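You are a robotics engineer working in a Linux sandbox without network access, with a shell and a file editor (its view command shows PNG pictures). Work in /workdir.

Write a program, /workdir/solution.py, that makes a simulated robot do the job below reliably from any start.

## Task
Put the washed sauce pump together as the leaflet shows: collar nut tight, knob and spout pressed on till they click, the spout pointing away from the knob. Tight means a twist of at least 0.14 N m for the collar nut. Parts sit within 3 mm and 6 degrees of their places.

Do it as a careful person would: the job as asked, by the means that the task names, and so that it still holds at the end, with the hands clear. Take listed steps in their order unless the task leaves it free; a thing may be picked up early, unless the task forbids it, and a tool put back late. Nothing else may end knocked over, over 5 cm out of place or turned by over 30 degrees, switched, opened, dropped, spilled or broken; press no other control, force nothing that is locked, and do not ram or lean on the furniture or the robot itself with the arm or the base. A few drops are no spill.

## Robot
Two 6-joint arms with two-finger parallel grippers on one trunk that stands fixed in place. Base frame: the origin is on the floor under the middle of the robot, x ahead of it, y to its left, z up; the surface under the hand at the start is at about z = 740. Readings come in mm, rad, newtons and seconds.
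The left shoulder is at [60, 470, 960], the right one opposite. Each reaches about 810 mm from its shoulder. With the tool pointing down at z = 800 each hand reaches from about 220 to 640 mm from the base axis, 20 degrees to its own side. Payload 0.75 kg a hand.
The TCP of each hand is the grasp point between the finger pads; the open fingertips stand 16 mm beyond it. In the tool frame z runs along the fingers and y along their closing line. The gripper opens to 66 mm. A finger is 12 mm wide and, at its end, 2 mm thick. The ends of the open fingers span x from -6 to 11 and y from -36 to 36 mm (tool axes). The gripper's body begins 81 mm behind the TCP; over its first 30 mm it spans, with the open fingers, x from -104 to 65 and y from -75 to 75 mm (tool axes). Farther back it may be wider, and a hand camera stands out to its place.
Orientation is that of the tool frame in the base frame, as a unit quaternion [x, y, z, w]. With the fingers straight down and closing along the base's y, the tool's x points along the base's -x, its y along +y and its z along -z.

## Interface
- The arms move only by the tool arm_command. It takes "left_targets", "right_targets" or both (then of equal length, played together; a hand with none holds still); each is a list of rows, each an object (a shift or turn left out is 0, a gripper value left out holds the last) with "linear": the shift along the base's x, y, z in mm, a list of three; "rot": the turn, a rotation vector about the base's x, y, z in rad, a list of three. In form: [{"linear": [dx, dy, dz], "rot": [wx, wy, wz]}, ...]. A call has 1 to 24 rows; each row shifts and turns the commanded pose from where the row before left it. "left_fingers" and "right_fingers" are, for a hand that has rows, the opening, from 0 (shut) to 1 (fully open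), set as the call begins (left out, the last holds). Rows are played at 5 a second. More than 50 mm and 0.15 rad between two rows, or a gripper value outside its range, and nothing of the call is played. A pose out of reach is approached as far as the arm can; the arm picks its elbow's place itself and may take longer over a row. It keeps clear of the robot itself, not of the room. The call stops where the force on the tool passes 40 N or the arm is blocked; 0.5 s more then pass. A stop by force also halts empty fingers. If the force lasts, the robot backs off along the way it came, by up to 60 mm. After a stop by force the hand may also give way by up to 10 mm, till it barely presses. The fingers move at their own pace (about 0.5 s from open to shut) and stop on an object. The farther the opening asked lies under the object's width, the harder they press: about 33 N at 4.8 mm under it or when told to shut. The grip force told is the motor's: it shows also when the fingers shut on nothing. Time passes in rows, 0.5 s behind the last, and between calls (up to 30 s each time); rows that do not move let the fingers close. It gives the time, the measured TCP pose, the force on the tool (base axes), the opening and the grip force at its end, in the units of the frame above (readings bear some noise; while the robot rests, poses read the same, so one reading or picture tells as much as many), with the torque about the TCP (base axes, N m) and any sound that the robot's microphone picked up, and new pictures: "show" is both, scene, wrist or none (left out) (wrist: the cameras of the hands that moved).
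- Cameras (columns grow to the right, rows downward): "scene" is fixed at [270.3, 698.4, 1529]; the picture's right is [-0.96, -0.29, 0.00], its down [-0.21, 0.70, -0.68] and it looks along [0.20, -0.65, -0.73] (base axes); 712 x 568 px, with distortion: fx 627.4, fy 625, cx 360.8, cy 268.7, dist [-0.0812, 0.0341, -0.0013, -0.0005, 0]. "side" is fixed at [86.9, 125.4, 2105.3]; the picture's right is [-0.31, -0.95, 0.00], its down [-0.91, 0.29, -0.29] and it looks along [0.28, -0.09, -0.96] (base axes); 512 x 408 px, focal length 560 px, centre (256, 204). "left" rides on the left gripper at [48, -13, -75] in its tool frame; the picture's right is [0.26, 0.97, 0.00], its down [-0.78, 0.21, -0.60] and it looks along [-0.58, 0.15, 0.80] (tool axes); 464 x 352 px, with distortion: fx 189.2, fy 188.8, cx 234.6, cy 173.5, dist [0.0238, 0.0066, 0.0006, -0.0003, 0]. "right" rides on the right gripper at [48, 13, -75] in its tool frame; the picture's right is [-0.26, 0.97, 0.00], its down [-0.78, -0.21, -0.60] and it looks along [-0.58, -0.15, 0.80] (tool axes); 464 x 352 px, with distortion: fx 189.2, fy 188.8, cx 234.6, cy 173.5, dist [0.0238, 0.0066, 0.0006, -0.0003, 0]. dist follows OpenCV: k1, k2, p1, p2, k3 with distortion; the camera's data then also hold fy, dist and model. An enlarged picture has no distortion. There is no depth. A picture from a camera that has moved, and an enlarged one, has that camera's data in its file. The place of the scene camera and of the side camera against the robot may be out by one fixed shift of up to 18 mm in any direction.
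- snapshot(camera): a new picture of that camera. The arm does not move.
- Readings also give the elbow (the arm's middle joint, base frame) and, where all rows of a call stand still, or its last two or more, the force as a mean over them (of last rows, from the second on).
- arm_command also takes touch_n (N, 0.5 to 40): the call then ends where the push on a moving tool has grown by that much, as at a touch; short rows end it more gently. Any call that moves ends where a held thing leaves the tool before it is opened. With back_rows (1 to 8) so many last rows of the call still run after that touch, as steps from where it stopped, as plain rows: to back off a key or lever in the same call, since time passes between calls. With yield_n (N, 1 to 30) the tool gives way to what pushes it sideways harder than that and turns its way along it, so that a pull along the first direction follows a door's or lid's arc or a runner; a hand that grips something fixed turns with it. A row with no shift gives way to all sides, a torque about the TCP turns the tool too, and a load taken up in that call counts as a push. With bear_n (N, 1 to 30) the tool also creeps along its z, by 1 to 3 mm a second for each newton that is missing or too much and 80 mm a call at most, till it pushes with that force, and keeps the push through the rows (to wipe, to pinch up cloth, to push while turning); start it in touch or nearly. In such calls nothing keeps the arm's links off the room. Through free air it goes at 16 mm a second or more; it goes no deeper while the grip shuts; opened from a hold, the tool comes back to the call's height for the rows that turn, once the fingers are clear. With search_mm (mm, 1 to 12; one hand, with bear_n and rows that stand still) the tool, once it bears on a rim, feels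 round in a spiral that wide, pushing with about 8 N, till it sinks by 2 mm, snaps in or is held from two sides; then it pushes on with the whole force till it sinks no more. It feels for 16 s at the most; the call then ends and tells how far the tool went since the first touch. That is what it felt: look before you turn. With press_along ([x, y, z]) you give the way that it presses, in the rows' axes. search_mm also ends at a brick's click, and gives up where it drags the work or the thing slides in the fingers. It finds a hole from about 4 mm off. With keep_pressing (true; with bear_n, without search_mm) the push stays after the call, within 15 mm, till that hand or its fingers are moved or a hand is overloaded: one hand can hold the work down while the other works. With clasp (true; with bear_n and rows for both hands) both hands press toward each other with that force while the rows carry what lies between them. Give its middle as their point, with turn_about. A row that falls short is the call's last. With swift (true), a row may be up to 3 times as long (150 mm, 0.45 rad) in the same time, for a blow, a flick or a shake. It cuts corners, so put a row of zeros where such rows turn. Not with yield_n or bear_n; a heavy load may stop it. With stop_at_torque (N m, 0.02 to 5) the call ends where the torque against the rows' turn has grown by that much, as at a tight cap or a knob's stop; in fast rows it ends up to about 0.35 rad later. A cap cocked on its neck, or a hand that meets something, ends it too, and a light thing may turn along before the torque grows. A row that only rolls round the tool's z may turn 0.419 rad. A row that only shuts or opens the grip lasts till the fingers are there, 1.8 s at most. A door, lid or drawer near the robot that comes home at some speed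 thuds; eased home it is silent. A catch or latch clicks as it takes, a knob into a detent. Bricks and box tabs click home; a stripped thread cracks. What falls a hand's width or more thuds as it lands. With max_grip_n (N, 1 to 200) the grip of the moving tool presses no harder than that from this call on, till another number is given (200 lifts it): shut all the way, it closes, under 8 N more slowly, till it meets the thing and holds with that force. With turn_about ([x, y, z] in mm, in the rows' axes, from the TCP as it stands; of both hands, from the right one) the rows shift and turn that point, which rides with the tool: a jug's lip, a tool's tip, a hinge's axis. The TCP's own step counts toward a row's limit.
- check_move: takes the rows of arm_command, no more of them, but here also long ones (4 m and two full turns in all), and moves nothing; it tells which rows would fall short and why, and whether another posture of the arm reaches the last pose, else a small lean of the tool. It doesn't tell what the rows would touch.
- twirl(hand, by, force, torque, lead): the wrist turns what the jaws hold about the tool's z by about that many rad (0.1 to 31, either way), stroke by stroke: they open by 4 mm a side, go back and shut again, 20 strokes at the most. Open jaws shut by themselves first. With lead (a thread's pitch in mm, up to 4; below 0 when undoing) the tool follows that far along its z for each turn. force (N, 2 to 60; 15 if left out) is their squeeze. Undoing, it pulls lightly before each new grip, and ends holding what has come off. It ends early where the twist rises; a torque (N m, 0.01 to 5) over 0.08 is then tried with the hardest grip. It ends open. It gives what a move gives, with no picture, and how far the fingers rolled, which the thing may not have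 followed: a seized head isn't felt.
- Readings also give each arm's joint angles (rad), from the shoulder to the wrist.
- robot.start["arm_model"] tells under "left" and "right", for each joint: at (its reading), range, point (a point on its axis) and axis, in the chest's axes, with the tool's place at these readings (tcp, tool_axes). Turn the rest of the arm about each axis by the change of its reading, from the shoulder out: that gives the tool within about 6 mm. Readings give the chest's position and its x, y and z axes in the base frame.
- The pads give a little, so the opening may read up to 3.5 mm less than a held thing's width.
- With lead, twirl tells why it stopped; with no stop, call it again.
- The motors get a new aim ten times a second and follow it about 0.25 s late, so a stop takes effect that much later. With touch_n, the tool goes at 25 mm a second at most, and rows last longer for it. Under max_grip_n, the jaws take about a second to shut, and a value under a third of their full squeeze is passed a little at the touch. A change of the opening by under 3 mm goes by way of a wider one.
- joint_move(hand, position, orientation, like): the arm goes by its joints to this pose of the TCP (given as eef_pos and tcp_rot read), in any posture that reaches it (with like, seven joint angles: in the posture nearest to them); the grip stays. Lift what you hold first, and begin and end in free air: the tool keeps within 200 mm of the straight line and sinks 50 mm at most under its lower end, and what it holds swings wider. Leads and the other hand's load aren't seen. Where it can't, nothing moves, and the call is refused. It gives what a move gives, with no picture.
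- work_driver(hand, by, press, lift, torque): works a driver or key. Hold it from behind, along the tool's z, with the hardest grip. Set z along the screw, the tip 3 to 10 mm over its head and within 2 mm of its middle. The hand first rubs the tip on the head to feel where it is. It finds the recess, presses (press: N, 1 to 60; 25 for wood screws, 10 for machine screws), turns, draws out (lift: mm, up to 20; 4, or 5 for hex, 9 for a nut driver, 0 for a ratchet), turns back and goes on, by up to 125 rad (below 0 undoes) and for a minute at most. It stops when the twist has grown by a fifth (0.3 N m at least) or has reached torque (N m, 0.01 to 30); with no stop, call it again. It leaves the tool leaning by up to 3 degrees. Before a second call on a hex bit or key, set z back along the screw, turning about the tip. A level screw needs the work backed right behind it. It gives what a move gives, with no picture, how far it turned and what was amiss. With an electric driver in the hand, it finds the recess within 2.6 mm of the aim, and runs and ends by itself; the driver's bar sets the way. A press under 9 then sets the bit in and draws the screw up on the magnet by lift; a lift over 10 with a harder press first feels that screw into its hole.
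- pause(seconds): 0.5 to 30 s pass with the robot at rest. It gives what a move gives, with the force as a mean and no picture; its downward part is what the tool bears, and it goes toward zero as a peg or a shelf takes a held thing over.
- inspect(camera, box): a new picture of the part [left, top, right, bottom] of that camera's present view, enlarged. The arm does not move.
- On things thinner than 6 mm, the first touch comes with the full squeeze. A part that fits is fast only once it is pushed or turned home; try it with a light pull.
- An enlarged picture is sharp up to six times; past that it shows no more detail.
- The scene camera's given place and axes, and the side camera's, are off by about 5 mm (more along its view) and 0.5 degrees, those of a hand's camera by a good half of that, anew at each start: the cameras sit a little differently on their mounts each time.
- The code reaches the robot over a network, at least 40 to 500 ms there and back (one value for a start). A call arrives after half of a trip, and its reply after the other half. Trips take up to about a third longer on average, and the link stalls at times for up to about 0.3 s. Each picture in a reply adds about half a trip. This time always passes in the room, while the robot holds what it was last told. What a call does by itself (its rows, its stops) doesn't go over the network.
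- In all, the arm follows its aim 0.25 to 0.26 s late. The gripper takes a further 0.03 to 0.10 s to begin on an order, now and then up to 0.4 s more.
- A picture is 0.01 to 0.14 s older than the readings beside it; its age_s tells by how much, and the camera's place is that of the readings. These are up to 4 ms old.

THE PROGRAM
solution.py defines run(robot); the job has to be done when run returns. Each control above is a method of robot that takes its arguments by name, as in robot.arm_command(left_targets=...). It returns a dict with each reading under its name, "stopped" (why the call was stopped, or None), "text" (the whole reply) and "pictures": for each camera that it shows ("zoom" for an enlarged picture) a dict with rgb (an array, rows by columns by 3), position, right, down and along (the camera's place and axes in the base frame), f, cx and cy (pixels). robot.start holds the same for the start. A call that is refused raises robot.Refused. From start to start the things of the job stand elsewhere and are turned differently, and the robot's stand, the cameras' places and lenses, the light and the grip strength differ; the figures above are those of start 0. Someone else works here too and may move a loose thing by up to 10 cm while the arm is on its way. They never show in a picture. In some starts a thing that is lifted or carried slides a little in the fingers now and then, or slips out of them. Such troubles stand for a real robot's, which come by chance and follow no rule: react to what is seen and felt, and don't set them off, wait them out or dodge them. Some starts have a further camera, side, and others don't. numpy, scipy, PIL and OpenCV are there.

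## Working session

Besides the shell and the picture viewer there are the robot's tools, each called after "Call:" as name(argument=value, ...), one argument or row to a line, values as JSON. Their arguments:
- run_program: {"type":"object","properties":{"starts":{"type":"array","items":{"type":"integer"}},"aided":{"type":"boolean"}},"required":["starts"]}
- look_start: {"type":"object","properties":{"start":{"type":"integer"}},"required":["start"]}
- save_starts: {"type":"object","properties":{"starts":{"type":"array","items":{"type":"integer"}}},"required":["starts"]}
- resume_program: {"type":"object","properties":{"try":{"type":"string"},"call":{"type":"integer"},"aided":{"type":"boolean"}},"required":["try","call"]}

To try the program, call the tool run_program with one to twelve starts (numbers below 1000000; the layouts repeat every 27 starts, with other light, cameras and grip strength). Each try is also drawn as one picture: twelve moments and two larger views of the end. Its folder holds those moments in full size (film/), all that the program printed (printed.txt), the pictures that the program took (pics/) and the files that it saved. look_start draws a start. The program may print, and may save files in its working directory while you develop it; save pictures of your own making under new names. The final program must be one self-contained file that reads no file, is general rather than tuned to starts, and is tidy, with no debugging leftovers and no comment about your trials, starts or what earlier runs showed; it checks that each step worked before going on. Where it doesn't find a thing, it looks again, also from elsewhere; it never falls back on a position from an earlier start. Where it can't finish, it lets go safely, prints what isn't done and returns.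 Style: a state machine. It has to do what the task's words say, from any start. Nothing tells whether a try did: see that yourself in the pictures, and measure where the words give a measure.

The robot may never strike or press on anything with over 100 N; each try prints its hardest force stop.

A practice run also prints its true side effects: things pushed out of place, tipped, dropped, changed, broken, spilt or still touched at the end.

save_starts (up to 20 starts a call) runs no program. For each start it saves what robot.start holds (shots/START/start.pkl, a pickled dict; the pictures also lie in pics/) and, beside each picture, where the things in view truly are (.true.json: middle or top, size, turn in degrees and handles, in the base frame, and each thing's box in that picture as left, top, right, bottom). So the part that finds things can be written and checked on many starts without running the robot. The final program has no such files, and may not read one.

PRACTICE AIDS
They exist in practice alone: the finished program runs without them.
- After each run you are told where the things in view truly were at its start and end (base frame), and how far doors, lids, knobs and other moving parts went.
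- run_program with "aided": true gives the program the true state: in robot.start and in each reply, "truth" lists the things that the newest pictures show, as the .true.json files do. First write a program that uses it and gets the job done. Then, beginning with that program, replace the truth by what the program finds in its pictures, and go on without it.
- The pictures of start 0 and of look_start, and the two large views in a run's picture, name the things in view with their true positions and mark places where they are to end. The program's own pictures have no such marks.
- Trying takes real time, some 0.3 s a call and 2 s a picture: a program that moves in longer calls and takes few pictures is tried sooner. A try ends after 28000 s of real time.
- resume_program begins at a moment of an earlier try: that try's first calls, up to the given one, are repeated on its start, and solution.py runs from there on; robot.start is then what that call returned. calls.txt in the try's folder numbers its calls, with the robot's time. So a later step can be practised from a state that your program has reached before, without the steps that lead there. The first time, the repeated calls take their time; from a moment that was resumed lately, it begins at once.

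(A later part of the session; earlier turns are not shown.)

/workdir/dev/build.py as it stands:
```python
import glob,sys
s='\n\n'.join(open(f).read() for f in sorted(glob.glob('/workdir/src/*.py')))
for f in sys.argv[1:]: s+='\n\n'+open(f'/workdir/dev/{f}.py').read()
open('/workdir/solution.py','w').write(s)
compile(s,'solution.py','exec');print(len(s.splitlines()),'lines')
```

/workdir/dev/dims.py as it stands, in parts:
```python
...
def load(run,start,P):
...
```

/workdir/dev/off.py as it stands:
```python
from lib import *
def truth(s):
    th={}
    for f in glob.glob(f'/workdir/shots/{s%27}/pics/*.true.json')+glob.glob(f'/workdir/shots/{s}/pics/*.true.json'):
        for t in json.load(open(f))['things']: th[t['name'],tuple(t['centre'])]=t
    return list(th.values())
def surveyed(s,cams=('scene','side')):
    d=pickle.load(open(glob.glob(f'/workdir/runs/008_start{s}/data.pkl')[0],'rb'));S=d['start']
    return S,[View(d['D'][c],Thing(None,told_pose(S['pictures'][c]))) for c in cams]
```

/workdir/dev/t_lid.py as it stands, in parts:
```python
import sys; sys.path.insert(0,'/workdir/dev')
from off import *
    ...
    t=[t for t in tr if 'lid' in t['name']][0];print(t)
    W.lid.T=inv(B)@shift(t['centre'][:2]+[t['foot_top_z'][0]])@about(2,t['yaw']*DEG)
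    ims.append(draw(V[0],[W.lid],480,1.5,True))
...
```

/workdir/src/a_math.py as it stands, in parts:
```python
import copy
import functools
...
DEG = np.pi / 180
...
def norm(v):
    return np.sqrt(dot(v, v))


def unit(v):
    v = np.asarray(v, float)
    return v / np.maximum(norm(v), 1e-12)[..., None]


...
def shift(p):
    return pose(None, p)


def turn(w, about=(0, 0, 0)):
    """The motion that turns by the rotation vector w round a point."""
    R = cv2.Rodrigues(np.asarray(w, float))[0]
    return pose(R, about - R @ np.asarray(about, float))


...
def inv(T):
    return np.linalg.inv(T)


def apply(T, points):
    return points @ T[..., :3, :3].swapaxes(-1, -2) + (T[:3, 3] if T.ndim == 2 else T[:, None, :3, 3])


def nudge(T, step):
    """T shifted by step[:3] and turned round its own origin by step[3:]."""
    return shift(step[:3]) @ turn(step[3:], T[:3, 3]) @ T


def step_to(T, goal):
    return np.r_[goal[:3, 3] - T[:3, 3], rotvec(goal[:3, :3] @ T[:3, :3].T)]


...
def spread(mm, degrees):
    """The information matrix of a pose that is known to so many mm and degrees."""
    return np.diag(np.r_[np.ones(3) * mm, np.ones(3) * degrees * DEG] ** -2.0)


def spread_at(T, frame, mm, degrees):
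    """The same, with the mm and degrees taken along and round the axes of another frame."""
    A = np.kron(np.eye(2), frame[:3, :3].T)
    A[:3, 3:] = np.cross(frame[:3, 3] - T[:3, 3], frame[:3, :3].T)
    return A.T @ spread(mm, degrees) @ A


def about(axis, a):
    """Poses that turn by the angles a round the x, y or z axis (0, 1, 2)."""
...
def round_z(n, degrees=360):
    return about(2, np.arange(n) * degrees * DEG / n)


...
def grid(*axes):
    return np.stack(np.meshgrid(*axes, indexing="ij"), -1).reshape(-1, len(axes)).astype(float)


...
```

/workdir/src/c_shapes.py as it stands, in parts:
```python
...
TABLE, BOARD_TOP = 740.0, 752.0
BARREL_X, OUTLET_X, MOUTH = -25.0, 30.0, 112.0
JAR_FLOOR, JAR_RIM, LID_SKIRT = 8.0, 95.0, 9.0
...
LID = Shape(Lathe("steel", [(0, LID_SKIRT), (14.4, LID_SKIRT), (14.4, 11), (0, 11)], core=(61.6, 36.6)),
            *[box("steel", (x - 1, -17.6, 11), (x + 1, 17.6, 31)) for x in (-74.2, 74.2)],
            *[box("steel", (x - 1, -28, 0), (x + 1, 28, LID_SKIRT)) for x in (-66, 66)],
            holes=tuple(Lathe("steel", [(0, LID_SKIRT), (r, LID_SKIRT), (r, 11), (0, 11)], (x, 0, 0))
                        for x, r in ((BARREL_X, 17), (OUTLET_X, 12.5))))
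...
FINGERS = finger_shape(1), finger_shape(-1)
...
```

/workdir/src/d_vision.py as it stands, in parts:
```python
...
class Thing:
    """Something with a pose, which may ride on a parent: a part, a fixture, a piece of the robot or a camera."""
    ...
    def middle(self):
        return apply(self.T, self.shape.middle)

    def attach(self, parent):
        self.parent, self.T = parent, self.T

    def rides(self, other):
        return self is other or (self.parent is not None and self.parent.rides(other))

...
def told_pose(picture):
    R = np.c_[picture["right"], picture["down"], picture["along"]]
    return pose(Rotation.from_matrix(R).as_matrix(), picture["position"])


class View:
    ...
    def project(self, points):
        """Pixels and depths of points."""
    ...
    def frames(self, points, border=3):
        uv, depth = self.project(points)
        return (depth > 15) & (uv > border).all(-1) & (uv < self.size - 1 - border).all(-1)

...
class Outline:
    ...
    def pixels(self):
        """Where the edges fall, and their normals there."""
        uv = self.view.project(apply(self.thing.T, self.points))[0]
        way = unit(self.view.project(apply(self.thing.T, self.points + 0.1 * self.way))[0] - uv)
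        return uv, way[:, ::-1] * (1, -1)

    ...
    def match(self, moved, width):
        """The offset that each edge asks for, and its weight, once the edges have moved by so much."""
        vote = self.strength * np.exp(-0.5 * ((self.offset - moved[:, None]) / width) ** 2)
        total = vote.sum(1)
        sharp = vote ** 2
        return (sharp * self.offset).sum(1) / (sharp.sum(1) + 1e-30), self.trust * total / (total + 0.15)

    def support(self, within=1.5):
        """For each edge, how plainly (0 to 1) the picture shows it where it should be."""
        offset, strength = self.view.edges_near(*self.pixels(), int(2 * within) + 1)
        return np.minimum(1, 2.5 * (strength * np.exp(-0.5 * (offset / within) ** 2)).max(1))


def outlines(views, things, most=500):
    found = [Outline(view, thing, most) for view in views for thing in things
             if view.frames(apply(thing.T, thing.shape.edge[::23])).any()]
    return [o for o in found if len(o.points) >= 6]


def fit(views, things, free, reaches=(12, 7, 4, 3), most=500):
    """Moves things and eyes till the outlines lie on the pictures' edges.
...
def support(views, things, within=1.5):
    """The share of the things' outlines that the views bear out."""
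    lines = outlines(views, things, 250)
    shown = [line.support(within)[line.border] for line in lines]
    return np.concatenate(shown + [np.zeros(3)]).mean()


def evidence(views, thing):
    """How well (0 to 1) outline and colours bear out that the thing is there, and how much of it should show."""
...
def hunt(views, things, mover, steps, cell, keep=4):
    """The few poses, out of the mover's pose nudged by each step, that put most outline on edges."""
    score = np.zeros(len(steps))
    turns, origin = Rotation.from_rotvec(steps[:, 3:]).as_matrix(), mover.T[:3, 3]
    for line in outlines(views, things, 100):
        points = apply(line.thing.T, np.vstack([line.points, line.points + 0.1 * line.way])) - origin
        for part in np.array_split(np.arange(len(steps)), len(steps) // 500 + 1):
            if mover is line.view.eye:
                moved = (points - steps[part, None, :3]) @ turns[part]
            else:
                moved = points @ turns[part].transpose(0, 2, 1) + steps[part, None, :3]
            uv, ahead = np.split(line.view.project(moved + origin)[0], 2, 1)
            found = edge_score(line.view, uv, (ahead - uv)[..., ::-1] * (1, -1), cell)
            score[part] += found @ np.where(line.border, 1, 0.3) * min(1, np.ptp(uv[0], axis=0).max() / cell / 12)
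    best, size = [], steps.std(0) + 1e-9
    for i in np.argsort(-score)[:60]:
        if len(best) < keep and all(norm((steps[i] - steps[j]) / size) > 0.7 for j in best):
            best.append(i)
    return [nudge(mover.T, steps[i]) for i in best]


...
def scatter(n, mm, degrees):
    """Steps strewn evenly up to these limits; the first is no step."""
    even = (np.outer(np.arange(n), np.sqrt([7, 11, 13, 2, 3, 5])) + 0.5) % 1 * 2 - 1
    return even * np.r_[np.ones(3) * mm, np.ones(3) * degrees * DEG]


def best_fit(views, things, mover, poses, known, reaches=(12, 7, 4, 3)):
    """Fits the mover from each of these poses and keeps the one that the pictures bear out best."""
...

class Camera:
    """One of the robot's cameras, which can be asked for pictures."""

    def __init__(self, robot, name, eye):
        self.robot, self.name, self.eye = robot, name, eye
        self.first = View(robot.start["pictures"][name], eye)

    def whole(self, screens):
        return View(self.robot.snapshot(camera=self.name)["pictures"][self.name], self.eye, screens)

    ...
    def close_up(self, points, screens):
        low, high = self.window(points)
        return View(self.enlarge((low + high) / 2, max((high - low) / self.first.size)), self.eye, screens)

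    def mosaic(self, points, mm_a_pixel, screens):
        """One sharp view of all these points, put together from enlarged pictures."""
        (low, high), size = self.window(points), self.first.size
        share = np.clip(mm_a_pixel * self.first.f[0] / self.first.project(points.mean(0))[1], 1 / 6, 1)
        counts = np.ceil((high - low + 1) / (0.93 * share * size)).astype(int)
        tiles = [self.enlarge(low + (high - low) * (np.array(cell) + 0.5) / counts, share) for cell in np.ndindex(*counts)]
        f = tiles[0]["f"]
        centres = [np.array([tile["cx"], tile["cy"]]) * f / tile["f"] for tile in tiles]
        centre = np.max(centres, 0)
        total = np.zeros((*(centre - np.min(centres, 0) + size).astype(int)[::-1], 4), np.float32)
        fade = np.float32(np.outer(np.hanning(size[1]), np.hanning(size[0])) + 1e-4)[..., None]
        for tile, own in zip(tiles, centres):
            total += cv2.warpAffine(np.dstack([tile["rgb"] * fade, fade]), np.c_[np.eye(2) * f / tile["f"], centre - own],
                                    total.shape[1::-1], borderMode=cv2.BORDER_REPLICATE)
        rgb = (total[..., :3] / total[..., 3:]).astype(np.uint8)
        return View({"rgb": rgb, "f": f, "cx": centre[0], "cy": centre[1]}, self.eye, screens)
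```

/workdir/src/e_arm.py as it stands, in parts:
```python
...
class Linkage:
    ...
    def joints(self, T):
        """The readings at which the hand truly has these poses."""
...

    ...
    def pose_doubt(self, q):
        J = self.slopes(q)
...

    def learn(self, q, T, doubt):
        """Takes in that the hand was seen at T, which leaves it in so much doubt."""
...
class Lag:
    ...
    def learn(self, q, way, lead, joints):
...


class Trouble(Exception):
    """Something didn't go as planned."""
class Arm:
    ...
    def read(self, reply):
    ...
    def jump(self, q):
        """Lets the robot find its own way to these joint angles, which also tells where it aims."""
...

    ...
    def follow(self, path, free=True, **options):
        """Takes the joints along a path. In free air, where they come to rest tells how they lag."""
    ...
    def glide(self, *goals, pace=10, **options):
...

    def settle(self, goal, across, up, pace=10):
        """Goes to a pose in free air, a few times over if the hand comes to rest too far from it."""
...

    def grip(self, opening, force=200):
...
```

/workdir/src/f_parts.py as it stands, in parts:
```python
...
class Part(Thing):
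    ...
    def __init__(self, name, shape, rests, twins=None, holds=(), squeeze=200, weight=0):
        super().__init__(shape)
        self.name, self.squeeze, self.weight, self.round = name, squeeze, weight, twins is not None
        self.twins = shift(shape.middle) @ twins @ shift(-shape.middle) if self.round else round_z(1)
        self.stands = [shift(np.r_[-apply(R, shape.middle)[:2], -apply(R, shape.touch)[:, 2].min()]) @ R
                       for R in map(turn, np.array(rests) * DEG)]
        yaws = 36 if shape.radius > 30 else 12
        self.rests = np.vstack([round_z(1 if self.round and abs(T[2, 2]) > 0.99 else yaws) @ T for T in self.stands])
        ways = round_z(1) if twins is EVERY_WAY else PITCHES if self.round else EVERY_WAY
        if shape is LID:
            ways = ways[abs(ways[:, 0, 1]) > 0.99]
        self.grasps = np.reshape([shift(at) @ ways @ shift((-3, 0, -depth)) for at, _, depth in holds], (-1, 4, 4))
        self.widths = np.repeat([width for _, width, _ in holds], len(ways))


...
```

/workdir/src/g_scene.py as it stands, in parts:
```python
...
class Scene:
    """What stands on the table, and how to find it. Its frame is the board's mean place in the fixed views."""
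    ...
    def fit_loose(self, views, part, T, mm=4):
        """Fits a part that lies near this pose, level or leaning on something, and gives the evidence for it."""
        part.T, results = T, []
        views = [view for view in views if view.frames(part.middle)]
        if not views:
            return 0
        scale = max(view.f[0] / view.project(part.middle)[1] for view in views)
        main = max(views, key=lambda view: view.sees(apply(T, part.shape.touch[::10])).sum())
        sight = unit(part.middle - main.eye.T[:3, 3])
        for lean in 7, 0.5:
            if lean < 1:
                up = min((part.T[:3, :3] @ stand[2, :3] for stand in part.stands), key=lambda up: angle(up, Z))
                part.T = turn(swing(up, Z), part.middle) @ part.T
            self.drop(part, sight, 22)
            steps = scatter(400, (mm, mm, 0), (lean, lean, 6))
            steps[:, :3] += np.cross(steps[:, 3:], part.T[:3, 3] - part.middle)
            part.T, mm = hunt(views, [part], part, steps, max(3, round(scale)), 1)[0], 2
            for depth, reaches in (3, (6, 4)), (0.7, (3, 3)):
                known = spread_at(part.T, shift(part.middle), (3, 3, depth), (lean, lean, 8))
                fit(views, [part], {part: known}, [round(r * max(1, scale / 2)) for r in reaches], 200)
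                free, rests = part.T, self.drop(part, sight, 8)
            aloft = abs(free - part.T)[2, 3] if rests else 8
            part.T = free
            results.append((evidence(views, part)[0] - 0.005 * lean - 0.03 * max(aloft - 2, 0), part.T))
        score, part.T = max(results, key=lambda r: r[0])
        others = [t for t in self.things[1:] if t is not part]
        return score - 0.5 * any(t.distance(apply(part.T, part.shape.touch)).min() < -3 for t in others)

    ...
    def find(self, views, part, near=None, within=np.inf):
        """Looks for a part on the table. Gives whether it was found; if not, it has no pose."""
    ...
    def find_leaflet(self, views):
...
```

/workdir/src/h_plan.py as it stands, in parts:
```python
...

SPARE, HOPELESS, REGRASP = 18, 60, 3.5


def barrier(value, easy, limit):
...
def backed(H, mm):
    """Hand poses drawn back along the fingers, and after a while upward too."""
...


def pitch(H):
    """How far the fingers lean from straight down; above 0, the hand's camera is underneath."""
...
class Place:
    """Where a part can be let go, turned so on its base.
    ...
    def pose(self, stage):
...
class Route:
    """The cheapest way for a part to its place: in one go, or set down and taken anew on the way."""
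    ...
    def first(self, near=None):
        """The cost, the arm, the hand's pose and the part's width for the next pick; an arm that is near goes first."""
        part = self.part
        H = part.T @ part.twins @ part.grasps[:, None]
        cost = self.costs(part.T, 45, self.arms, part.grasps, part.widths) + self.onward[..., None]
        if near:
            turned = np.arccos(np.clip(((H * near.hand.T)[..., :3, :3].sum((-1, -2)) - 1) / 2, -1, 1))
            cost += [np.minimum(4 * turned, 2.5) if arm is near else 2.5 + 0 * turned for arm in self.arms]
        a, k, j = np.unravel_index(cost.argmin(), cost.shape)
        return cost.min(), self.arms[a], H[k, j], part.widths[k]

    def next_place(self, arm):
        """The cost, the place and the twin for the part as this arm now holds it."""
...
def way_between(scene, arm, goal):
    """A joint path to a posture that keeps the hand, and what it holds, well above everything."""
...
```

```bash
cd /workdir && python3 - <<'E'
s=open('src/d_vision.py').read()
s=s.replace("if mover is line.view.eye:","if line.view.eye.rides(mover):")
s=s.replace('''class Camera:''','''def steps_at(T, frame, steps):
    """Steps along and round the axes of a frame, as steps of the pose T."""
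    shifts, turns, arm = steps[:, :3] @ frame[:3, :3].T, steps[:, 3:] @ frame[:3, :3].T, T[:3, 3] - frame[:3, 3]
    return np.c_[shifts + Rotation.from_rotvec(turns).apply(arm) - arm, turns]


def track(views, things, mover, frame, mm, degrees, tries=500):
    """Fits a mover that may be off by about so many mm and degrees along and round the axes of a frame."""
    scale = max(view.f[0] / max(view.project(frame[:3, 3])[1], 60) for view in views)
    steps = steps_at(mover.T, frame, 2 * scatter(tries, mm, degrees))
    poses = [mover.T] + hunt(views, things, mover, steps, max(3, round(1.2 * scale)), 2)
    reaches = [max(3, round(r * scale)) for r in (2.4, 1.6, 1, 0.8)]
    return best_fit(views, things, mover, poses, spread_at(mover.T, frame, mm, degrees), reaches)


class Camera:''')
open('src/d_vision.py','w').write(s)
s=open('src/g_scene.py').read()
s=s.replace('''            steps = scatter(400, (mm, mm, 0), (lean, lean, 6))
            steps[:, :3] += np.cross(steps[:, 3:], part.T[:3, 3] - part.middle)
''','''            steps = steps_at(part.T, shift(part.middle), scatter(400, (mm, mm, 0), (lean, lean, 6)))
''')
open('src/g_scene.py','w').write(s)
s=open('src/h_plan.py').read()
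s=s.replace('''"""The cost, the arm, the hand's pose and the part's width for the next pick; an arm that is near goes first."""''','''"""The next pick. An arm that is near already goes first, turned as it is."""''')
s=s.replace("return cost.min(), self.arms[a], H[k, j], part.widths[k]","return Pick(cost.min(), self.arms[a], part.twins[j], part.grasps[k], part.widths[k])")
s=s.replace("SPARE, HOPELESS, REGRASP = 18, 60, 3.5\n",'SPARE, HOPELESS, REGRASP = 18, 60, 3.5\nPick = collections.namedtuple("Pick", "cost arm twin grasp width")\n')
open('src/h_plan.py','w').write(s)
s=open('src/a_math.py').read()
s=s.replace("import copy","import collections\nimport copy")
open('src/a_math.py','w').write(s)

open('src/i_hand.py','w').write('''# ---------------------------------------------------------------- what an arm does by sight


class Worker(Arm):
    """An arm that looks through the camera on its hand."""

    def __init__(self, robot, name, eye):
        super().__init__(robot, name)
        self.camera, self.scene, self.held, self.knows_fingers = Camera(robot, name, self.eye), None, None, False
        self.home = min((np.array([a, -0.9, 2.25, 0, 1.5, 0]) for a in (0.5, 0, -0.6, -1.2)), key=lambda q: self.hides(q, eye))
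        self.parked = False

    def hides(self, q, eye):
        """The share of the table that the arm hides from an eye."""
        shoulder, elbow, wrist, tool = (self.links.frames(q)[i][:3, 3] - eye for i in (1, 2, 3, 6))
        line = np.vstack([np.linspace(a, b, 7) for a, b in ((shoulder, elbow), (elbow, wrist), (wrist, tool))])
        ways = unit(grid(np.linspace(280, 710, 10), np.linspace(-420, 400, 16), [BOARD_TOP]) - eye)
        return (norm(np.cross(ways[:, None], line)) < [48] * 16 + [75, 85, 70, 45, 30]).any(1).mean()

    def park(self):
        if not self.parked:
            if self.scene:
                self.follow(way_between(self.scene, self, self.home))
            self.jump(self.home)
        self.parked = True

    def travel(self, H, opening=None):
        """Takes the hand to a pose and sees where it is; first to a place above, while that is in much doubt."""
        self.parked, q = False, self.links.joints(H)
        if np.trace(self.links.pose_doubt(q)[:3, :3]) > 12 ** 2:
            self.follow(way_between(self.scene, self, q + (0, -0.3, 0.2, 0, 0.1, 0)), opening=opening)
            self.orient()
        self.follow(way_between(self.scene, self, self.links.joints(H)), opening=opening)
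        return self.orient()

    @property
    def screens(self):
        return self.fingers + self.scene.things

    def look_at(self, *things, points=(), border=12):
        points = np.vstack([apply(t.T, t.shape.touch) for t in things] + list(points))
        return self.camera.close_up((points[:, None] + border * np.r_[np.eye(3), -np.eye(3)]).reshape(-1, 3), self.screens)

    def find_fingers(self, view):
        """Learns how the camera sits on the hand."""
        poses = hunt([view], self.fingers, self.eye, scatter(1500, 7, 0), 2)
        self.knows_fingers = best_fit([view], self.fingers, self.eye, poses, spread(3, 0.3), (5, 4, 3, 3)) > 0.5

    def orient(self):
        """Takes a wide picture and learns from it where the hand is."""
        view, board = self.camera.whole(self.screens), self.scene.board
        if not self.knows_fingers and not self.held:
            self.find_fingers(view)
        marks = [thing for thing in self.scene.things if thing is not self.held]
        doubt, expected = self.links.pose_doubt(self.q), self.hand.T
        mm, degrees = np.sqrt(np.diag(doubt)).reshape(2, 3) / [[1], [DEG]]
        tries, cell = (8000, 6) if norm(degrees) > 3 else (1200, 3)
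        steps = scatter(tries, np.minimum(2 * mm, 8), 2.7 * degrees)
        poses = [expected] + hunt([view], marks, self.hand, steps, cell, cell - 1)
        if best_fit([view], marks, self.hand, poses, inv(doubt), (2 * cell, cell + 1, 4, 3)) < 0.3:
            self.hand.T = expected
            return view
        loose = {thing: thing.local for thing in marks if thing is not board and not thing.parent}
        free = {self.hand: inv(doubt), **{thing: spread((2.5, 2.5, 1), (1, 1, 1.5)) for thing in loose}}
        left = fit([view], marks, free, (5, 4, 3, 3), 250)[:6, :6]
        self.links.learn(self.q, self.hand.T, left)
        for thing, thing.local in loose.items():
            pass
        return view

    def see_held(self, view, much=1.0):
        """Fits the held part, which may have slid and turned between the fingers."""
        return track([view], [self.held], self.held, self.hand.T @ shift(8 * Z),
                     np.array([2, 0.6, 2]) * much, np.array([1.5, 5, 1.5]) * much)

    def see_pump(self, view, much=1.0):
        """Fits the jar with all that is in it."""
        jar = self.scene.jar
        pump = [thing for thing in self.scene.things if thing.rides(jar)]
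        share = track([view], pump, jar, jar.T @ shift(JAR_RIM * Z), np.array([2.5, 2.5, 1]) * much,
                      np.array([0.4, 0.4, 1.5]) * much)
        free = {jar: spread_at(jar.T, jar.T @ shift(JAR_RIM * Z), 1, 0.4)}
        for part in sorted(pump[1:], key=lambda part: sum(part.rides(other) for other in pump)):
            free[part] = spread(*part.play)
        fit([view], pump, free, (5, 4, 3, 3), 300)
        return share

    def grab(self, part, pick):
        """Goes in from nearby, shuts the fingers on the part and lifts it."""
        grasp = pick.twin @ pick.grasp
        self.settle(backed(part.T @ grasp, 22), 2.5, 3.5)
        frame = shift(apply(part.T @ grasp, 8 * Z))
        if track([self.look_at(part)], [part], part, frame, 1.5, 1) < 0.3:
            raise Trouble(f"the {part.name} is no longer in front of the hand")
        self.settle(part.T @ grasp, 1.8, 1.8, pace=6)
        self.grip(0, part.squeeze)
        if not max(pick.width - 6, 0.5) < self.width < pick.width + 4:
            raise Trouble(f"the fingers shut to {self.width:.0f} mm on the {part.name}")
        T = inv(self.hand.T) @ part.T @ pick.twin
        off = step_to(np.eye(4), T @ pick.grasp) * (1, 0, 1, 0, 1, 0 if part.shape is LID else 1)
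        part.parent, part.local, self.held = self.hand, nudge(np.eye(4), off) @ inv(pick.grasp), part
        self.exerts = np.r_[part.weight * Z, 0, 0, 0]
        self.glide(shift(45 * Z) @ self.hand.T)
        return self.see_held(self.look_at(part))

    def line_up(self, place, stage, twin):
        """Brings the held part over its place by sight."""
        part, (thing, point, _) = self.held, place.stages[stage]
        for attempt in range(6):
            self.settle(place.pose(stage) @ twin @ inv(part.local), 0.8, 3)
            view = self.look_at(part, points=apply(thing.T, point + 20 * np.r_[np.eye(3), -np.eye(3)]))
            self.see_held(view, 0.4)
            self.see_pump(view, 0.4)
            miss = step_to(part.T @ inv(twin), place.pose(stage))
            if norm(miss[:2]) < 0.9 + 0.15 * attempt and norm(miss[3:]) < (2 + 0.4 * attempt) * DEG:
                return
        raise Trouble(f"the {part.name} can't be lined up")

    def lower(self, place, twin):
        """Takes the held part down to where it is let go."""
        goal = place.pose(-1) @ twin @ inv(self.held.local)
        self.exerts = np.zeros(6)
        self.glide(goal, pace=4, free=False)
        return step_to(goal, self.hand.T)[2]

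    def let_go(self, base=None):
        part, self.held, self.exerts = self.held, None, np.zeros(6)
        self.grip(self.width + SPARE)
        if part:
            part.attach(base)

    def back_off(self):
        self.glide(backed(self.hand.T, 22), backed(self.hand.T, 60), pace=15)
''')

open('src/j_job.py','w').write('''# ---------------------------------------------------------------- the job, as a state machine

Step = collections.namedtuple("Step", "part place seat")


def leaflet_steps(s):
    """The leaflet's steps: each part, where it is let go, and where it then sits on that place's base."""
    barrel, outlet, tip = np.array([BARREL_X, 0, MOUTH]), np.array([OUTLET_X, 0, MOUTH]), 94 * Z

    def step(part, base, at, heights, seat, first=()):
        return Step(part, Place(base, *first, *[(base, at, height) for height in heights]), shift(at + seat * Z))

    return [step(s.body, s.jar, JAR_FLOOR * Z, (JAR_RIM, 22, -1), 0),
            step(s.lid, s.body, (JAR_RIM - JAR_FLOOR - LID_SKIRT) * Z, (33, -1), 0),
            step(s.balls[0], s.body, barrel, (13, 10), -85),
            step(s.balls[1], s.body, outlet, (13, 10), -85),
            step(s.spring, s.body, barrel, (6, -18), -55),
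            step(s.plunger, s.body, barrel, (6, -14), -10),
            step(s.nut, s.body, barrel, (6, -14), -14, [(s.plunger, tip, 4), (s.plunger, tip, -16)]),
            *[step(ring, s.plunger, tip, (6, -20), -50) for ring in s.rings],
            step(s.knob, s.plunger, tip, (6, -12), -12),
            step(s.spout, s.body, outlet, (6, -18), -18)]


class Job:
    """Each state does its work and gives the next state."""

    def __init__(self, robot):
        pictures = robot.start["pictures"]
        self.cameras = [Camera(robot, name, Thing(None, told_pose(pictures[name])))
                        for name in ("scene", "side") if name in pictures]
        self.arms = [Worker(robot, name, self.cameras[0].eye.T[:3, 3]) for name in ("left", "right")]
        self.scene = self.steps = self.route = self.pick = self.arm = None
        self.state = self.survey

    @property
    def part(self):
        return self.steps[0].part

    def advance(self):
        self.state = self.state()

    def use(self, arm):
        for other in self.arms:
            if other is not arm:
                other.park()
        self.arm = arm

    def survey(self):
        self.use(None)
        area = grid((250, 760), (-480, 480), (TABLE, TABLE + 60))
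        views = [camera.mosaic(area, 0.8, []) for camera in self.cameras]
        self.scene = scene = Scene(views)
        scene.find_leaflet(views)
        for part in scene.parts:
            scene.find(views, part)
        if scene.jar.T[1, 0] > 0:
            scene.jar.T = scene.jar.T @ about(2, np.pi)
        for arm in self.arms:
            arm.scene = scene
        self.steps = leaflet_steps(scene)
        return self.plan

    def plan(self):
        self.route = Route(self.scene, self.arms, self.part, self.steps[0].place, self.perches())
        self.pick = self.route.first()
        if self.pick.cost > HOPELESS:
            raise Trouble(f"neither hand can get at the {self.part.name}")
        return self.approach

    def perches(self):
        """Places on the outlet where a part can wait to be taken anew."""
        body, outlet = self.scene.body, (OUTLET_X, 0, MOUTH)
        if self.part is self.scene.spout:
            return [Place(body, *self.steps[0].place.stages, turned=yaw) for yaw in round_z(12)[1:]]
        if self.part in (self.scene.knob, self.scene.nut):
            top, board = self.part.shape.high[2], self.scene.board
            return [Place(body, (body, outlet, top + 7), (body, outlet, top), turned=about(0, np.pi))]
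        return []

    def approach(self):
        part, pick = self.part, self.pick
        self.use(pick.arm)
        self.arm.travel(backed(part.T @ pick.twin @ pick.grasp, 60), pick.width + SPARE)
        if self.scene.fit_loose([self.arm.look_at(part, border=18)], part, part.T, 6) < 0.4:
            raise Trouble(f"the {part.name} isn't where it was")
        self.pick = self.route.first(self.arm)
        change = step_to(self.arm.hand.T, backed(part.T @ self.pick.twin @ self.pick.grasp, 60))
        same = self.pick.arm is self.arm and self.pick.width == pick.width
        return self.take if same and norm(change[:3]) < 30 and norm(change[3:]) < 0.4 else self.approach

    def take(self):
        self.arm.grab(self.part, self.pick)
        return self.carry

    def carry(self):
        cost, self.place, self.twin = self.route.next_place(self.arm)
        view = self.arm.travel(shift(25 * Z) @ self.place.pose(0) @ self.twin @ inv(self.part.local))
        self.arm.see_held(view, 0.6)
        if self.place.base is not self.scene.board:
            self.arm.see_pump(view)
        return self.put

    def put(self):
        for stage in range(len(self.place.stages) - 1):
            if self.place.base is self.scene.board:
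                self.arm.settle(self.place.pose(stage) @ self.twin @ inv(self.part.local), 3, 3)
            else:
                self.arm.line_up(self.place, stage, self.twin)
        self.arm.lower(self.place, self.twin)
        return self.release

    def release(self):
        base = self.place.base
        self.arm.let_go(None if base is self.scene.board else base)
        self.part.T = self.place.pose(-1)
        self.arm.back_off()
        return self.check if self.place is self.steps[0].place else self.plan

    def check(self):
        part = self.part
        part.local = self.steps[0].seat
        self.arm.see_pump(self.arm.look_at(part, border=30), 0.5)
        self.steps.pop(0)
        return self.plan if self.steps else None


def run(robot):
    job = Job(robot)
    while job.state:
        job.advance()
''')
s=open('src/f_parts.py').read()
s=s.replace("        self.twins = shift","        self.play = 1.0, 1.0\n        self.twins = shift")
open('src/f_parts.py','w').write(s)
E
cat > dev/t_plan.py <<'E'
import sys,time; sys.path.insert(0,'/workdir/dev')
from off import *
class R: pass
for s in map(int,sys.argv[1:]):
    S,V=surveyed(s);r=R();r.start=S;J=Job(r)
    f=f'/workdir/v/scene{s}.pkl'
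    W=J.scene=Scene(V)
    if os.path.exists(f):
        for t,T in zip([W.leaflet]+W.parts,pickle.load(open(f,'rb'))): t.local=T
    else:
        W.find_leaflet(V)
        for p in W.parts: W.find(V,p)
        pickle.dump([t.local for t in [W.leaflet]+W.parts],open(f,'wb'))
    if W.jar.T[1,0]>0: W.jar.T=W.jar.T@about(2,np.pi)
    if s==0: W.knob.T=turn(np.pi*X,W.knob.middle)@W.knob.T
    J.steps=leaflet_steps(W);print('start',s,W.jar.T[:2,3])
    while J.steps:
        p=J.part;o=[];t0=time.time()
        for i in range(4):
            rt=Route(W,J.arms,p,J.steps[0].place,J.perches());k=rt.first();A=k.arm;H=p.T@k.twin@k.grasp
            A.hand.T=H;p.parent=A.hand;p.local=inv(k.grasp);A.width=k.width
            c,pl,tw=rt.next_place(A);H2=pl.pose(-1)@tw@k.grasp
            o.append(f"{A.name[0]} {k.cost:.1f} {pitch(H)/DEG:.0f}>{pitch(H2)/DEG:.0f} ({c:.1f})")
            p.parent=None;p.T=pl.pose(-1)
            if pl is J.steps[0].place: break
        p.parent=J.steps[0].place.base;p.local=J.steps[0].seat;J.steps.pop(0)
        print(f'  {p.name[-6:]:6} {time.time()-t0:.1f}s',' | '.join(o))
E
export OMP_NUM_THREADS=1; python3 dev/t_plan.py 0 4 > v/1.txt 2>&1 & python3 dev/t_plan.py 12 15 > v/2.txt 2>&1; wait; cat v/1.txt v/2.txt
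```

```text
start 0 [532.17  56.85]
  p body 0.6s r 1.6 53>52 (0.9)
  lid    0.1s l 2.6 8>7 (1.7)
  ball   0.3s l 0.8 30>23 (0.8)
  ball   0.3s l 0.4 15>30 (0.5)
  spring 0.7s l 0.3 23>23 (0.3)
  lunger 0.6s l 0.2 21>23 (0.2)
  ar nut 0.3s l 0.2 11>30 (0.3)
  ring   0.5s l 1.3 23>23 (0.5)
  ring   0.3s r 2.7 52>52 (1.0)
  knob   1.4s l 12.4 52>52 (9.6) | r 3.5 82>-97 (2.7)
  spout  25.9s l 241.9 -25>90 (14.2) | r 7.7 90>-15 (6.5) | l 2.7 -43>60 (1.2)
start 4 [531.47  59.88]
  p body 0.7s r 1.6 53>53 (1.0)
  lid    0.1s l 2.4 7>8 (1.6)
  ball   0.5s l 0.7 -15>23 (0.8)
  ball   0.4s l 0.5 -30>30 (0.5)
  spring 0.5s l 2.2 -30>60 (1.0)
  lunger 0.6s l 0.2 22>22 (0.2)
  ar nut 0.3s l 0.3 9>30 (0.3)
  ring   0.5s r 2.2 53>53 (1.1)
  ring   1.8s l 64.1 53>52 (0.7)
  knob   0.2s l 1.3 30>30 (0.2)
  spout  12.6s r 34.6 53>30 (33.1) | r 1.7 45>45 (111.2)
start 12 [617.63  49.05]
  p body 7.1s r 4.9 30>30 (4.8) | l 1.1 45>45 (0.7)
  lid    0.0s l 2.5 60>60 (1.4)
  ball   0.3s l 1.2 45>37 (1.0)
  ball   0.3s l 0.9 -30>45 (0.9)
  spring 0.5s l 0.6 37>37 (0.5)
  lunger 2.0s r 73.3 61>-38 (4.4) | l 0.6 38>37 (0.5)
  ar nut 0.3s l 1.0 44>45 (0.6)
  ring   0.6s l 2.9 46>45 (0.5)
  ring   0.4s l 3.2 45>45 (0.5)
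  knob   0.2s l 1.5 46>45 (0.4)
  spout  27.8s r 110.4 -18>-13 (106.2) | l 49.0 25>-90 (43.4) | r 11.8 68>67 (9.8) | r 3.9 68>67 (1.7)
start 15 [ 529.59 -141.73]
  p body 11.3s r 59930.4 1>90 (5.0) | r 0.3 23>23 (0.2)
  lid    0.1s r 3.9 60>60 (1.4)
  ball   0.5s r 0.6 -0>23 (0.8)
  ball   0.5s r 0.3 -0>23 (0.5)
  spring 1.0s r 0.3 22>23 (0.3)
  lunger 0.3s l 1.8 60>60 (1.4)
  ar nut 0.3s r 0.7 38>23 (0.3)
  ring   0.4s r 0.9 22>23 (0.3)
  ring   0.6s r 0.8 22>23 (0.3)
  knob   1.3s l 5.2 15>15 (5.1) | r 0.9 23>23 (0.2)
  spout  13.2s r 5.9 -43>61 (5.3) | r 0.8 38>38 (4.8)
```

```bash
cd /workdir && cat > dev/h.py <<'E'
import pickle,time,os,json,re,traceback,types
np.set_printoptions(precision=1,suppress=True,linewidth=220)
_G=globals()
class _Pk(pickle.Pickler):
    def persistent_id(self,o):
        if isinstance(o,Spy): return 'robot'
        if isinstance(o,Shape): return ('F',FINGERS.index(o)) if o in FINGERS else [k for k,v in _G.items() if v is o][0]
        if isinstance(o,type) and _G.get(o.__name__) is o and o.__module__==Job.__module__: return o.__name__
def _load(f,robot):
    u=type('U',(pickle.Unpickler,),dict(persistent_load=lambda s,k: robot if k=='robot' else FINGERS[k[1]] if isinstance(k,tuple) else _G[k]))(open(f,'rb'));return u.load()
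def overlay(view,things,scale=1.5):
    im=(255*(view.rgb[:,:,::-1]/255)**.65).astype(np.uint8);scale=min(scale,1400/im.shape[1])
    im=cv2.warpAffine(im,np.array([[scale,0,0],[0,scale,0.]]),tuple((view.size*scale).astype(int)),flags=cv2.INTER_CUBIC)
    for l in outlines([view],things,160):
        for p,b in zip(l.pixels()[0],l.border): cv2.circle(im,tuple(int(x) for x in p*scale*16),14,(0,0,255) if b else (255,255,0),-1,cv2.LINE_AA,4)
    return im
class Spy:
    def __init__(s,robot,n=0,out='.',rec=None):
        s.r,s.n,s.out,s.rec,s.views,s.job,s.truth,s.t=robot,n,out,rec,[],None,{},0;s.start=robot and robot.start
        for d in('ck','rec','dbg'): os.makedirs(f'{out}/{d}',exist_ok=True)
        s.log=open(f'{out}/log.txt','w');_G['SPY']=s
    def flush(s):
        for n,v in s.views:
            if s.job and s.job.scene: cv2.imwrite(f'{s.out}/dbg/{n:03d}.jpg',overlay(v,s.job.scene.things+[f for a in s.job.arms for f in a.fingers if v.eye is a.eye]))
        s.views=[]
    def __getattr__(s,name):
        if name.startswith('__'): raise AttributeError(name)
        if name=='Refused': return s.r.Refused if s.r else ZeroDivisionError
        def call(**k):
            if name not in('inspect','snapshot'): s.flush()
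            s.n+=1
            if s.rec:
                nm,k0,r=pickle.load(open(f'{s.rec}/rec/{s.n:03d}.pkl','rb'))
                if nm!=name: raise SystemExit(f'replay diverged at {s.n}: {name} vs {nm}')
            else:
                r=getattr(s.r,name)(**k);pickle.dump((name,k,dict(r)),open(f'{s.out}/rec/{s.n:03d}.pkl','wb'))
            s.t=r.get('t',s.t)
            if r.get('truth'): s.truth=r['truth']
            odd=[l for l in r.get('text','').split('\n') if l and not re.match(r'(t|left_\w+|right_\w+|\w+_joint angles|chest \w+):|.*picture',l)]
            if odd: P('   !',' / '.join(odd)[:300])
            return r
        return call
def P(*a): print(f'{SPY.n:3d}',*[f'{x:.2f}' if isinstance(x,float) else x for x in a],file=SPY.log,flush=True)
def st(a,b): s=step_to(a,b);return f'{s[:3]}{s[3:]/DEG}'
def _wrap(owner,name):
    def deco(f):
        old=_G[name] if owner is None else getattr(owner,name)
        new=functools.wraps(old)(lambda *a,**k: f(old,*a,**k))
        _G.__setitem__(name,new) if owner is None else setattr(owner,name,new)
    return deco
for _n in('whole','close_up','mosaic'):
    @_wrap(Camera,_n)
    def _(old,*a,**k): v=old(*a,**k);SPY.views.append((SPY.n,v));return v
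@_wrap(None,'track')
def _(old,views,things,m,*a,**k): T=m.T;r=old(views,things,m,*a,**k);P('   track',m.name,r,st(T,m.T));return r
@_wrap(Worker,'orient')
def _(old,A): T=A.hand.T;v=old(A);P('   orient',support([v],[t for t in A.scene.things if t is not A.held]),st(T,A.hand.T),'at',A.hand.T[:3,3].round(),'pitch %.0f'%(pitch(A.hand.T)/DEG));return v
@_wrap(Worker,'find_fingers')
def _(old,A,v): T=A.eye.local;old(A,v);P('   fingers',support([v],A.fingers),st(T,A.eye.local))
@_wrap(Scene,'fit_loose')
def _(old,S,views,p,T,*a):
    r=old(S,views,p,T,*a)
    if a: P('   loose',p.name,r,st(T,p.T))
    return r
@_wrap(Scene,'find')
def _(old,S,views,p,*a,**k): r=old(S,views,p,*a,**k);P('   find',p.name,r and evidence(views,p)[0],r and p.middle.round());return r
@_wrap(Arm,'settle')
def _(old,A,goal,*a,**k): n=SPY.n;old(A,goal,*a,**k);P('   settle',SPY.n-n,step_to(A.hand.T,goal)[:3])
@_wrap(Arm,'grip')
def _(old,A,*a,**k): T=A.hand.T;old(A,*a,**k);P('   grip',A.width,A.reply[A.name+'_grasp_force'],step_to(T,A.hand.T)[:3],'F',A.force)
@_wrap(Worker,'lower')
def _(old,A,*a,**k): r=old(A,*a,**k);P('   lower',r,'F',A.force);return r
def true_stack():
    tr=SPY.truth;tr=tr if isinstance(tr,list) else []
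    j=[t for t in tr if t['name']=='sauce jar']
    if j: P('   TRUE',j[0]['centre'],j[0]['yaw'],*[f"| {t['name'].split()[-1]} {(np.array(t['centre'][:2])-j[0]['centre'][:2]).astype(int)} z{t['foot_top_z'][0]:.0f} t{t['tilt']} y{t['yaw']:.0f}" for t in tr if t is not j[0] and 'board' not in t['name'] and abs(np.array(t['centre'][:2])-j[0]['centre'][:2]).max()<75 and t['foot_top_z'][0]>753])
def drive(job,cfg):
    SPY.job=job;t0=time.time();k=0
    try:
        while job.state:
            k+=1;name=job.state.__name__;part=job.steps[0].part.name if job.steps else ''
            _Pk(open(f'{SPY.out}/ck/{SPY.n:03d}_{name}.pkl','wb')).dump(job)
            P(name.upper(),part,job.arm.name if job.arm else '','t=%.0f real=%.0f cpu=%.0f'%(SPY.t,time.time()-t0,time.process_time()))
            if re.match(cfg.get('stop','^$'),f'{name} {part}') or k>cfg.get('states',400): break
            job.advance();SPY.flush()
            if name in('plan','approach') and job.pick: P('   pick',job.pick.cost,job.pick.arm.name)
            if name.startswith('check'): true_stack()
        if cfg.get('then'): exec(open('/workdir/dev/'+cfg['then']).read(),dict(_G,job=job))
    except Exception: P(traceback.format_exc()[-900:]);print('FAILED')
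    SPY.flush()
def run(robot):
    cfg=json.load(open('/workdir/dev/cfg.json'));cv2.setNumThreads(1)
    if cfg.get('resume'):
        f=cfg['resume'];job=_load(f,Spy(robot,int(os.path.basename(f).split('_')[0])))
        if cfg.get('patch'): exec(cfg['patch'],dict(_G,job=job))
    else:
        pickle.dump(dict(robot.start),open('start.pkl','wb'));job=Job(Spy(robot))
    drive(job,cfg)
E
echo '{"stop":"release collar nut"}' > dev/cfg.json; python3 dev/build.py h
```

```text
1743 lines
```

Call:
run_program(
  starts=[0],
  aided=true,
)

```text
start 0: the program ran to its end; ended at 5 s after 6 calls; force stops 0; side effects: none; picture: runs/011_start0/film.png
truly, at the start (base frame, mm): pump body middle [448.0, -167.0, 808.0], turned -40.0 degrees; jar lid middle [524.0, 284.0, 768.0], turned 103.0 degrees; valve ball middle [390.0, -42.0, 766.0], turned 90.0 degrees; valve ball middle [390.0, -95.0, 766.0], turned 90.0 degrees; pump spring middle [529.0, 161.0, 774.0], turned 3.0 degrees; pump plunger middle [310.0, 368.0, 787.0], turned 118.0 degrees; portion ring middle [590.0, -123.0, 758.0], turned -50.0 degrees; portion ring middle [317.0, 142.0, 746.0], turned 1.0 degrees; collar nut middle [316.0, 47.0, 760.0], turned -180.0 degrees; plunger knob middle [287.0, 216.0, 751.0], turned -90.0 degrees; pump spout middle [610.0, 49.0, 764.0], turned -89.0 degrees; sauce jar middle [525.0, 50.0, 799.0], turned -90.0 degrees; draining board middle [475.0, 50.0, 757.0], turned -90.0 degrees
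truly, at the end (base frame, mm): pump body middle [448.0, -167.0, 808.0], turned -40.0 degrees; jar lid middle [524.0, 284.0, 768.0], turned 103.0 degrees; valve ball middle [390.0, -42.0, 766.0], turned 90.0 degrees; valve ball middle [390.0, -95.0, 766.0], turned 90.0 degrees; pump spring middle [529.0, 161.0, 774.0], turned 3.0 degrees; pump plunger middle [310.0, 368.0, 787.0], turned 118.0 degrees; portion ring middle [590.0, -123.0, 758.0], turned -50.0 degrees; portion ring middle [317.0, 142.0, 746.0], turned 1.0 degrees; collar nut middle [316.0, 47.0, 760.0], turned -180.0 degrees; plunger knob middle [287.0, 216.0, 751.0], turned -90.0 degrees; pump spout middle [610.0, 49.0, 764.0], turned -89.0 degrees; red napkin middle [386.0, 506.0, 765.0], its own corners [[406.0, 493.0, 743.0], [313.0, 586.0, 743.0], [307.0, 543.0, 743.0], [381.0, 459.0, 743.0]], 24% lying open; folded teal t-shirt middle [478.0, -514.0, 769.0], turned -89.0 degrees; folded teal t-shirt middle [495.0, -509.0, 749.0], turned -91.0 degrees
FAILED
```

```bash
cd /workdir && d=$(ls -d runs/* | tail -1); echo $d; cut -c1-220 $d/log.txt | head -120
```

```text
runs/011_start0
  0 SURVEY   t=0 real=0 cpu=1
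  3    ! 2.04 times; it has an f, cx and cy of its own
  4    ! 2.02 times; it has an f, cx and cy of its own
  5    ! 2.07 times; it has an f, cx and cy of its own
  6    ! 2.04 times; it has an f, cx and cy of its own
  6 lush()
    ~~~~~~~~~~~^^
  File "solution.py", line 1553, in advance
    self.state = self.state()
                 ~~~~~~~~~~^^
  File "solution.py", line 1564, in survey
    views = [camera.mosaic(area, 0.8, []) for camera in self.cameras]
             ~~~~~~~~~~~~~^^^^^^^^^^^^^^^
  File "solution.py", line 1693, in <lambda>
    new=functools.wraps(old)(lambda *a,**k: f(old,*a,**k))
                                            ~^^^^^^^^^^^^
  File "solution.py", line 1698, in _
    def _(old,*a,**k): v=old(*a,**k);SPY.views.append((SPY.n,v));return v
                         ~~~^^^^^^^^
  File "solution.py", line 819, in mosaic
    total += cv2.warpAffine(np.dstack([tile["rgb"] * fade, fade]), np.c_[np.eye(2) * f / tile["f"], centre - own],
                                       ~~~~~~~~~~~~^~~~~~
ValueError: operands could not be broadcast together with shapes (571,712,3) (568,712,1) 
```

```bash
cd /workdir && python3 - <<'E'
s=open('src/d_vision.py').read()
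s=s.replace('''        fade = np.float32(np.outer(np.hanning(size[1]), np.hanning(size[0])) + 1e-4)[..., None]
        for tile, own in zip(tiles, centres):
''','''        for tile, own in zip(tiles, centres):
            fade = np.float32(np.outer(*map(np.hanning, tile["rgb"].shape[:2])) + 1e-4)[..., None]
''')
open('src/d_vision.py','w').write(s)
s=open('dev/h.py').read()
s=s.replace("|.*picture'","|.*picture|.*of its own'")
open('dev/h.py','w').write(s)
E
python3 dev/build.py h
```

```text
1743 lines
```

Call:
run_program(
  starts=[0],
  aided=true,
)

```text
start 0: the program ran to its end; ended at 276 s after 195 calls; force stops 0; side effects: pump nut is still touched; picture: runs/012_start0/film.png
truly, at the start (base frame, mm): pump body middle [448.0, -167.0, 808.0], turned -40.0 degrees; jar lid middle [524.0, 284.0, 768.0], turned 103.0 degrees; valve ball middle [390.0, -42.0, 766.0], turned 90.0 degrees; valve ball middle [390.0, -95.0, 766.0], turned 90.0 degrees; pump spring middle [529.0, 161.0, 774.0], turned 3.0 degrees; pump plunger middle [310.0, 368.0, 787.0], turned 118.0 degrees; portion ring middle [590.0, -123.0, 758.0], turned -50.0 degrees; portion ring middle [317.0, 142.0, 746.0], turned 1.0 degrees; collar nut middle [316.0, 47.0, 760.0], turned -180.0 degrees; plunger knob middle [287.0, 216.0, 751.0], turned -90.0 degrees; pump spout middle [610.0, 49.0, 764.0], turned -89.0 degrees; sauce jar middle [525.0, 50.0, 799.0], turned -90.0 degrees; draining board middle [475.0, 50.0, 757.0], turned -90.0 degrees
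truly, at the end (base frame, mm): pump body middle [525.0, 51.0, 816.0], turned -90.0 degrees; jar lid middle [525.0, 49.0, 856.0], turned -90.0 degrees; pump spring middle [526.0, 75.0, 808.0], turned 73.0 degrees; pump plunger middle [525.0, 75.0, 878.0], turned 1.0 degrees; portion ring middle [590.0, -123.0, 758.0], turned -50.0 degrees; portion ring middle [317.0, 142.0, 746.0], turned 1.0 degrees; collar nut middle [525.0, 75.0, 874.0], turned -43.0 degrees; plunger knob middle [287.0, 216.0, 751.0], turned -90.0 degrees; pump spout middle [610.0, 49.0, 764.0], turned -89.0 degrees; sauce jar middle [525.0, 50.0, 799.0], turned -90.0 degrees; draining board middle [475.0, 50.0, 757.0], turned -90.0 degrees; leaflet middle [855.0, 59.0, 873.0], turned -80.0 degrees; folded teal t-shirt middle [478.0, -514.0, 769.0], turned -89.0 degrees; folded teal t-shirt middle [495.0, -509.0, 749.0], turned -91.0 degrees
```

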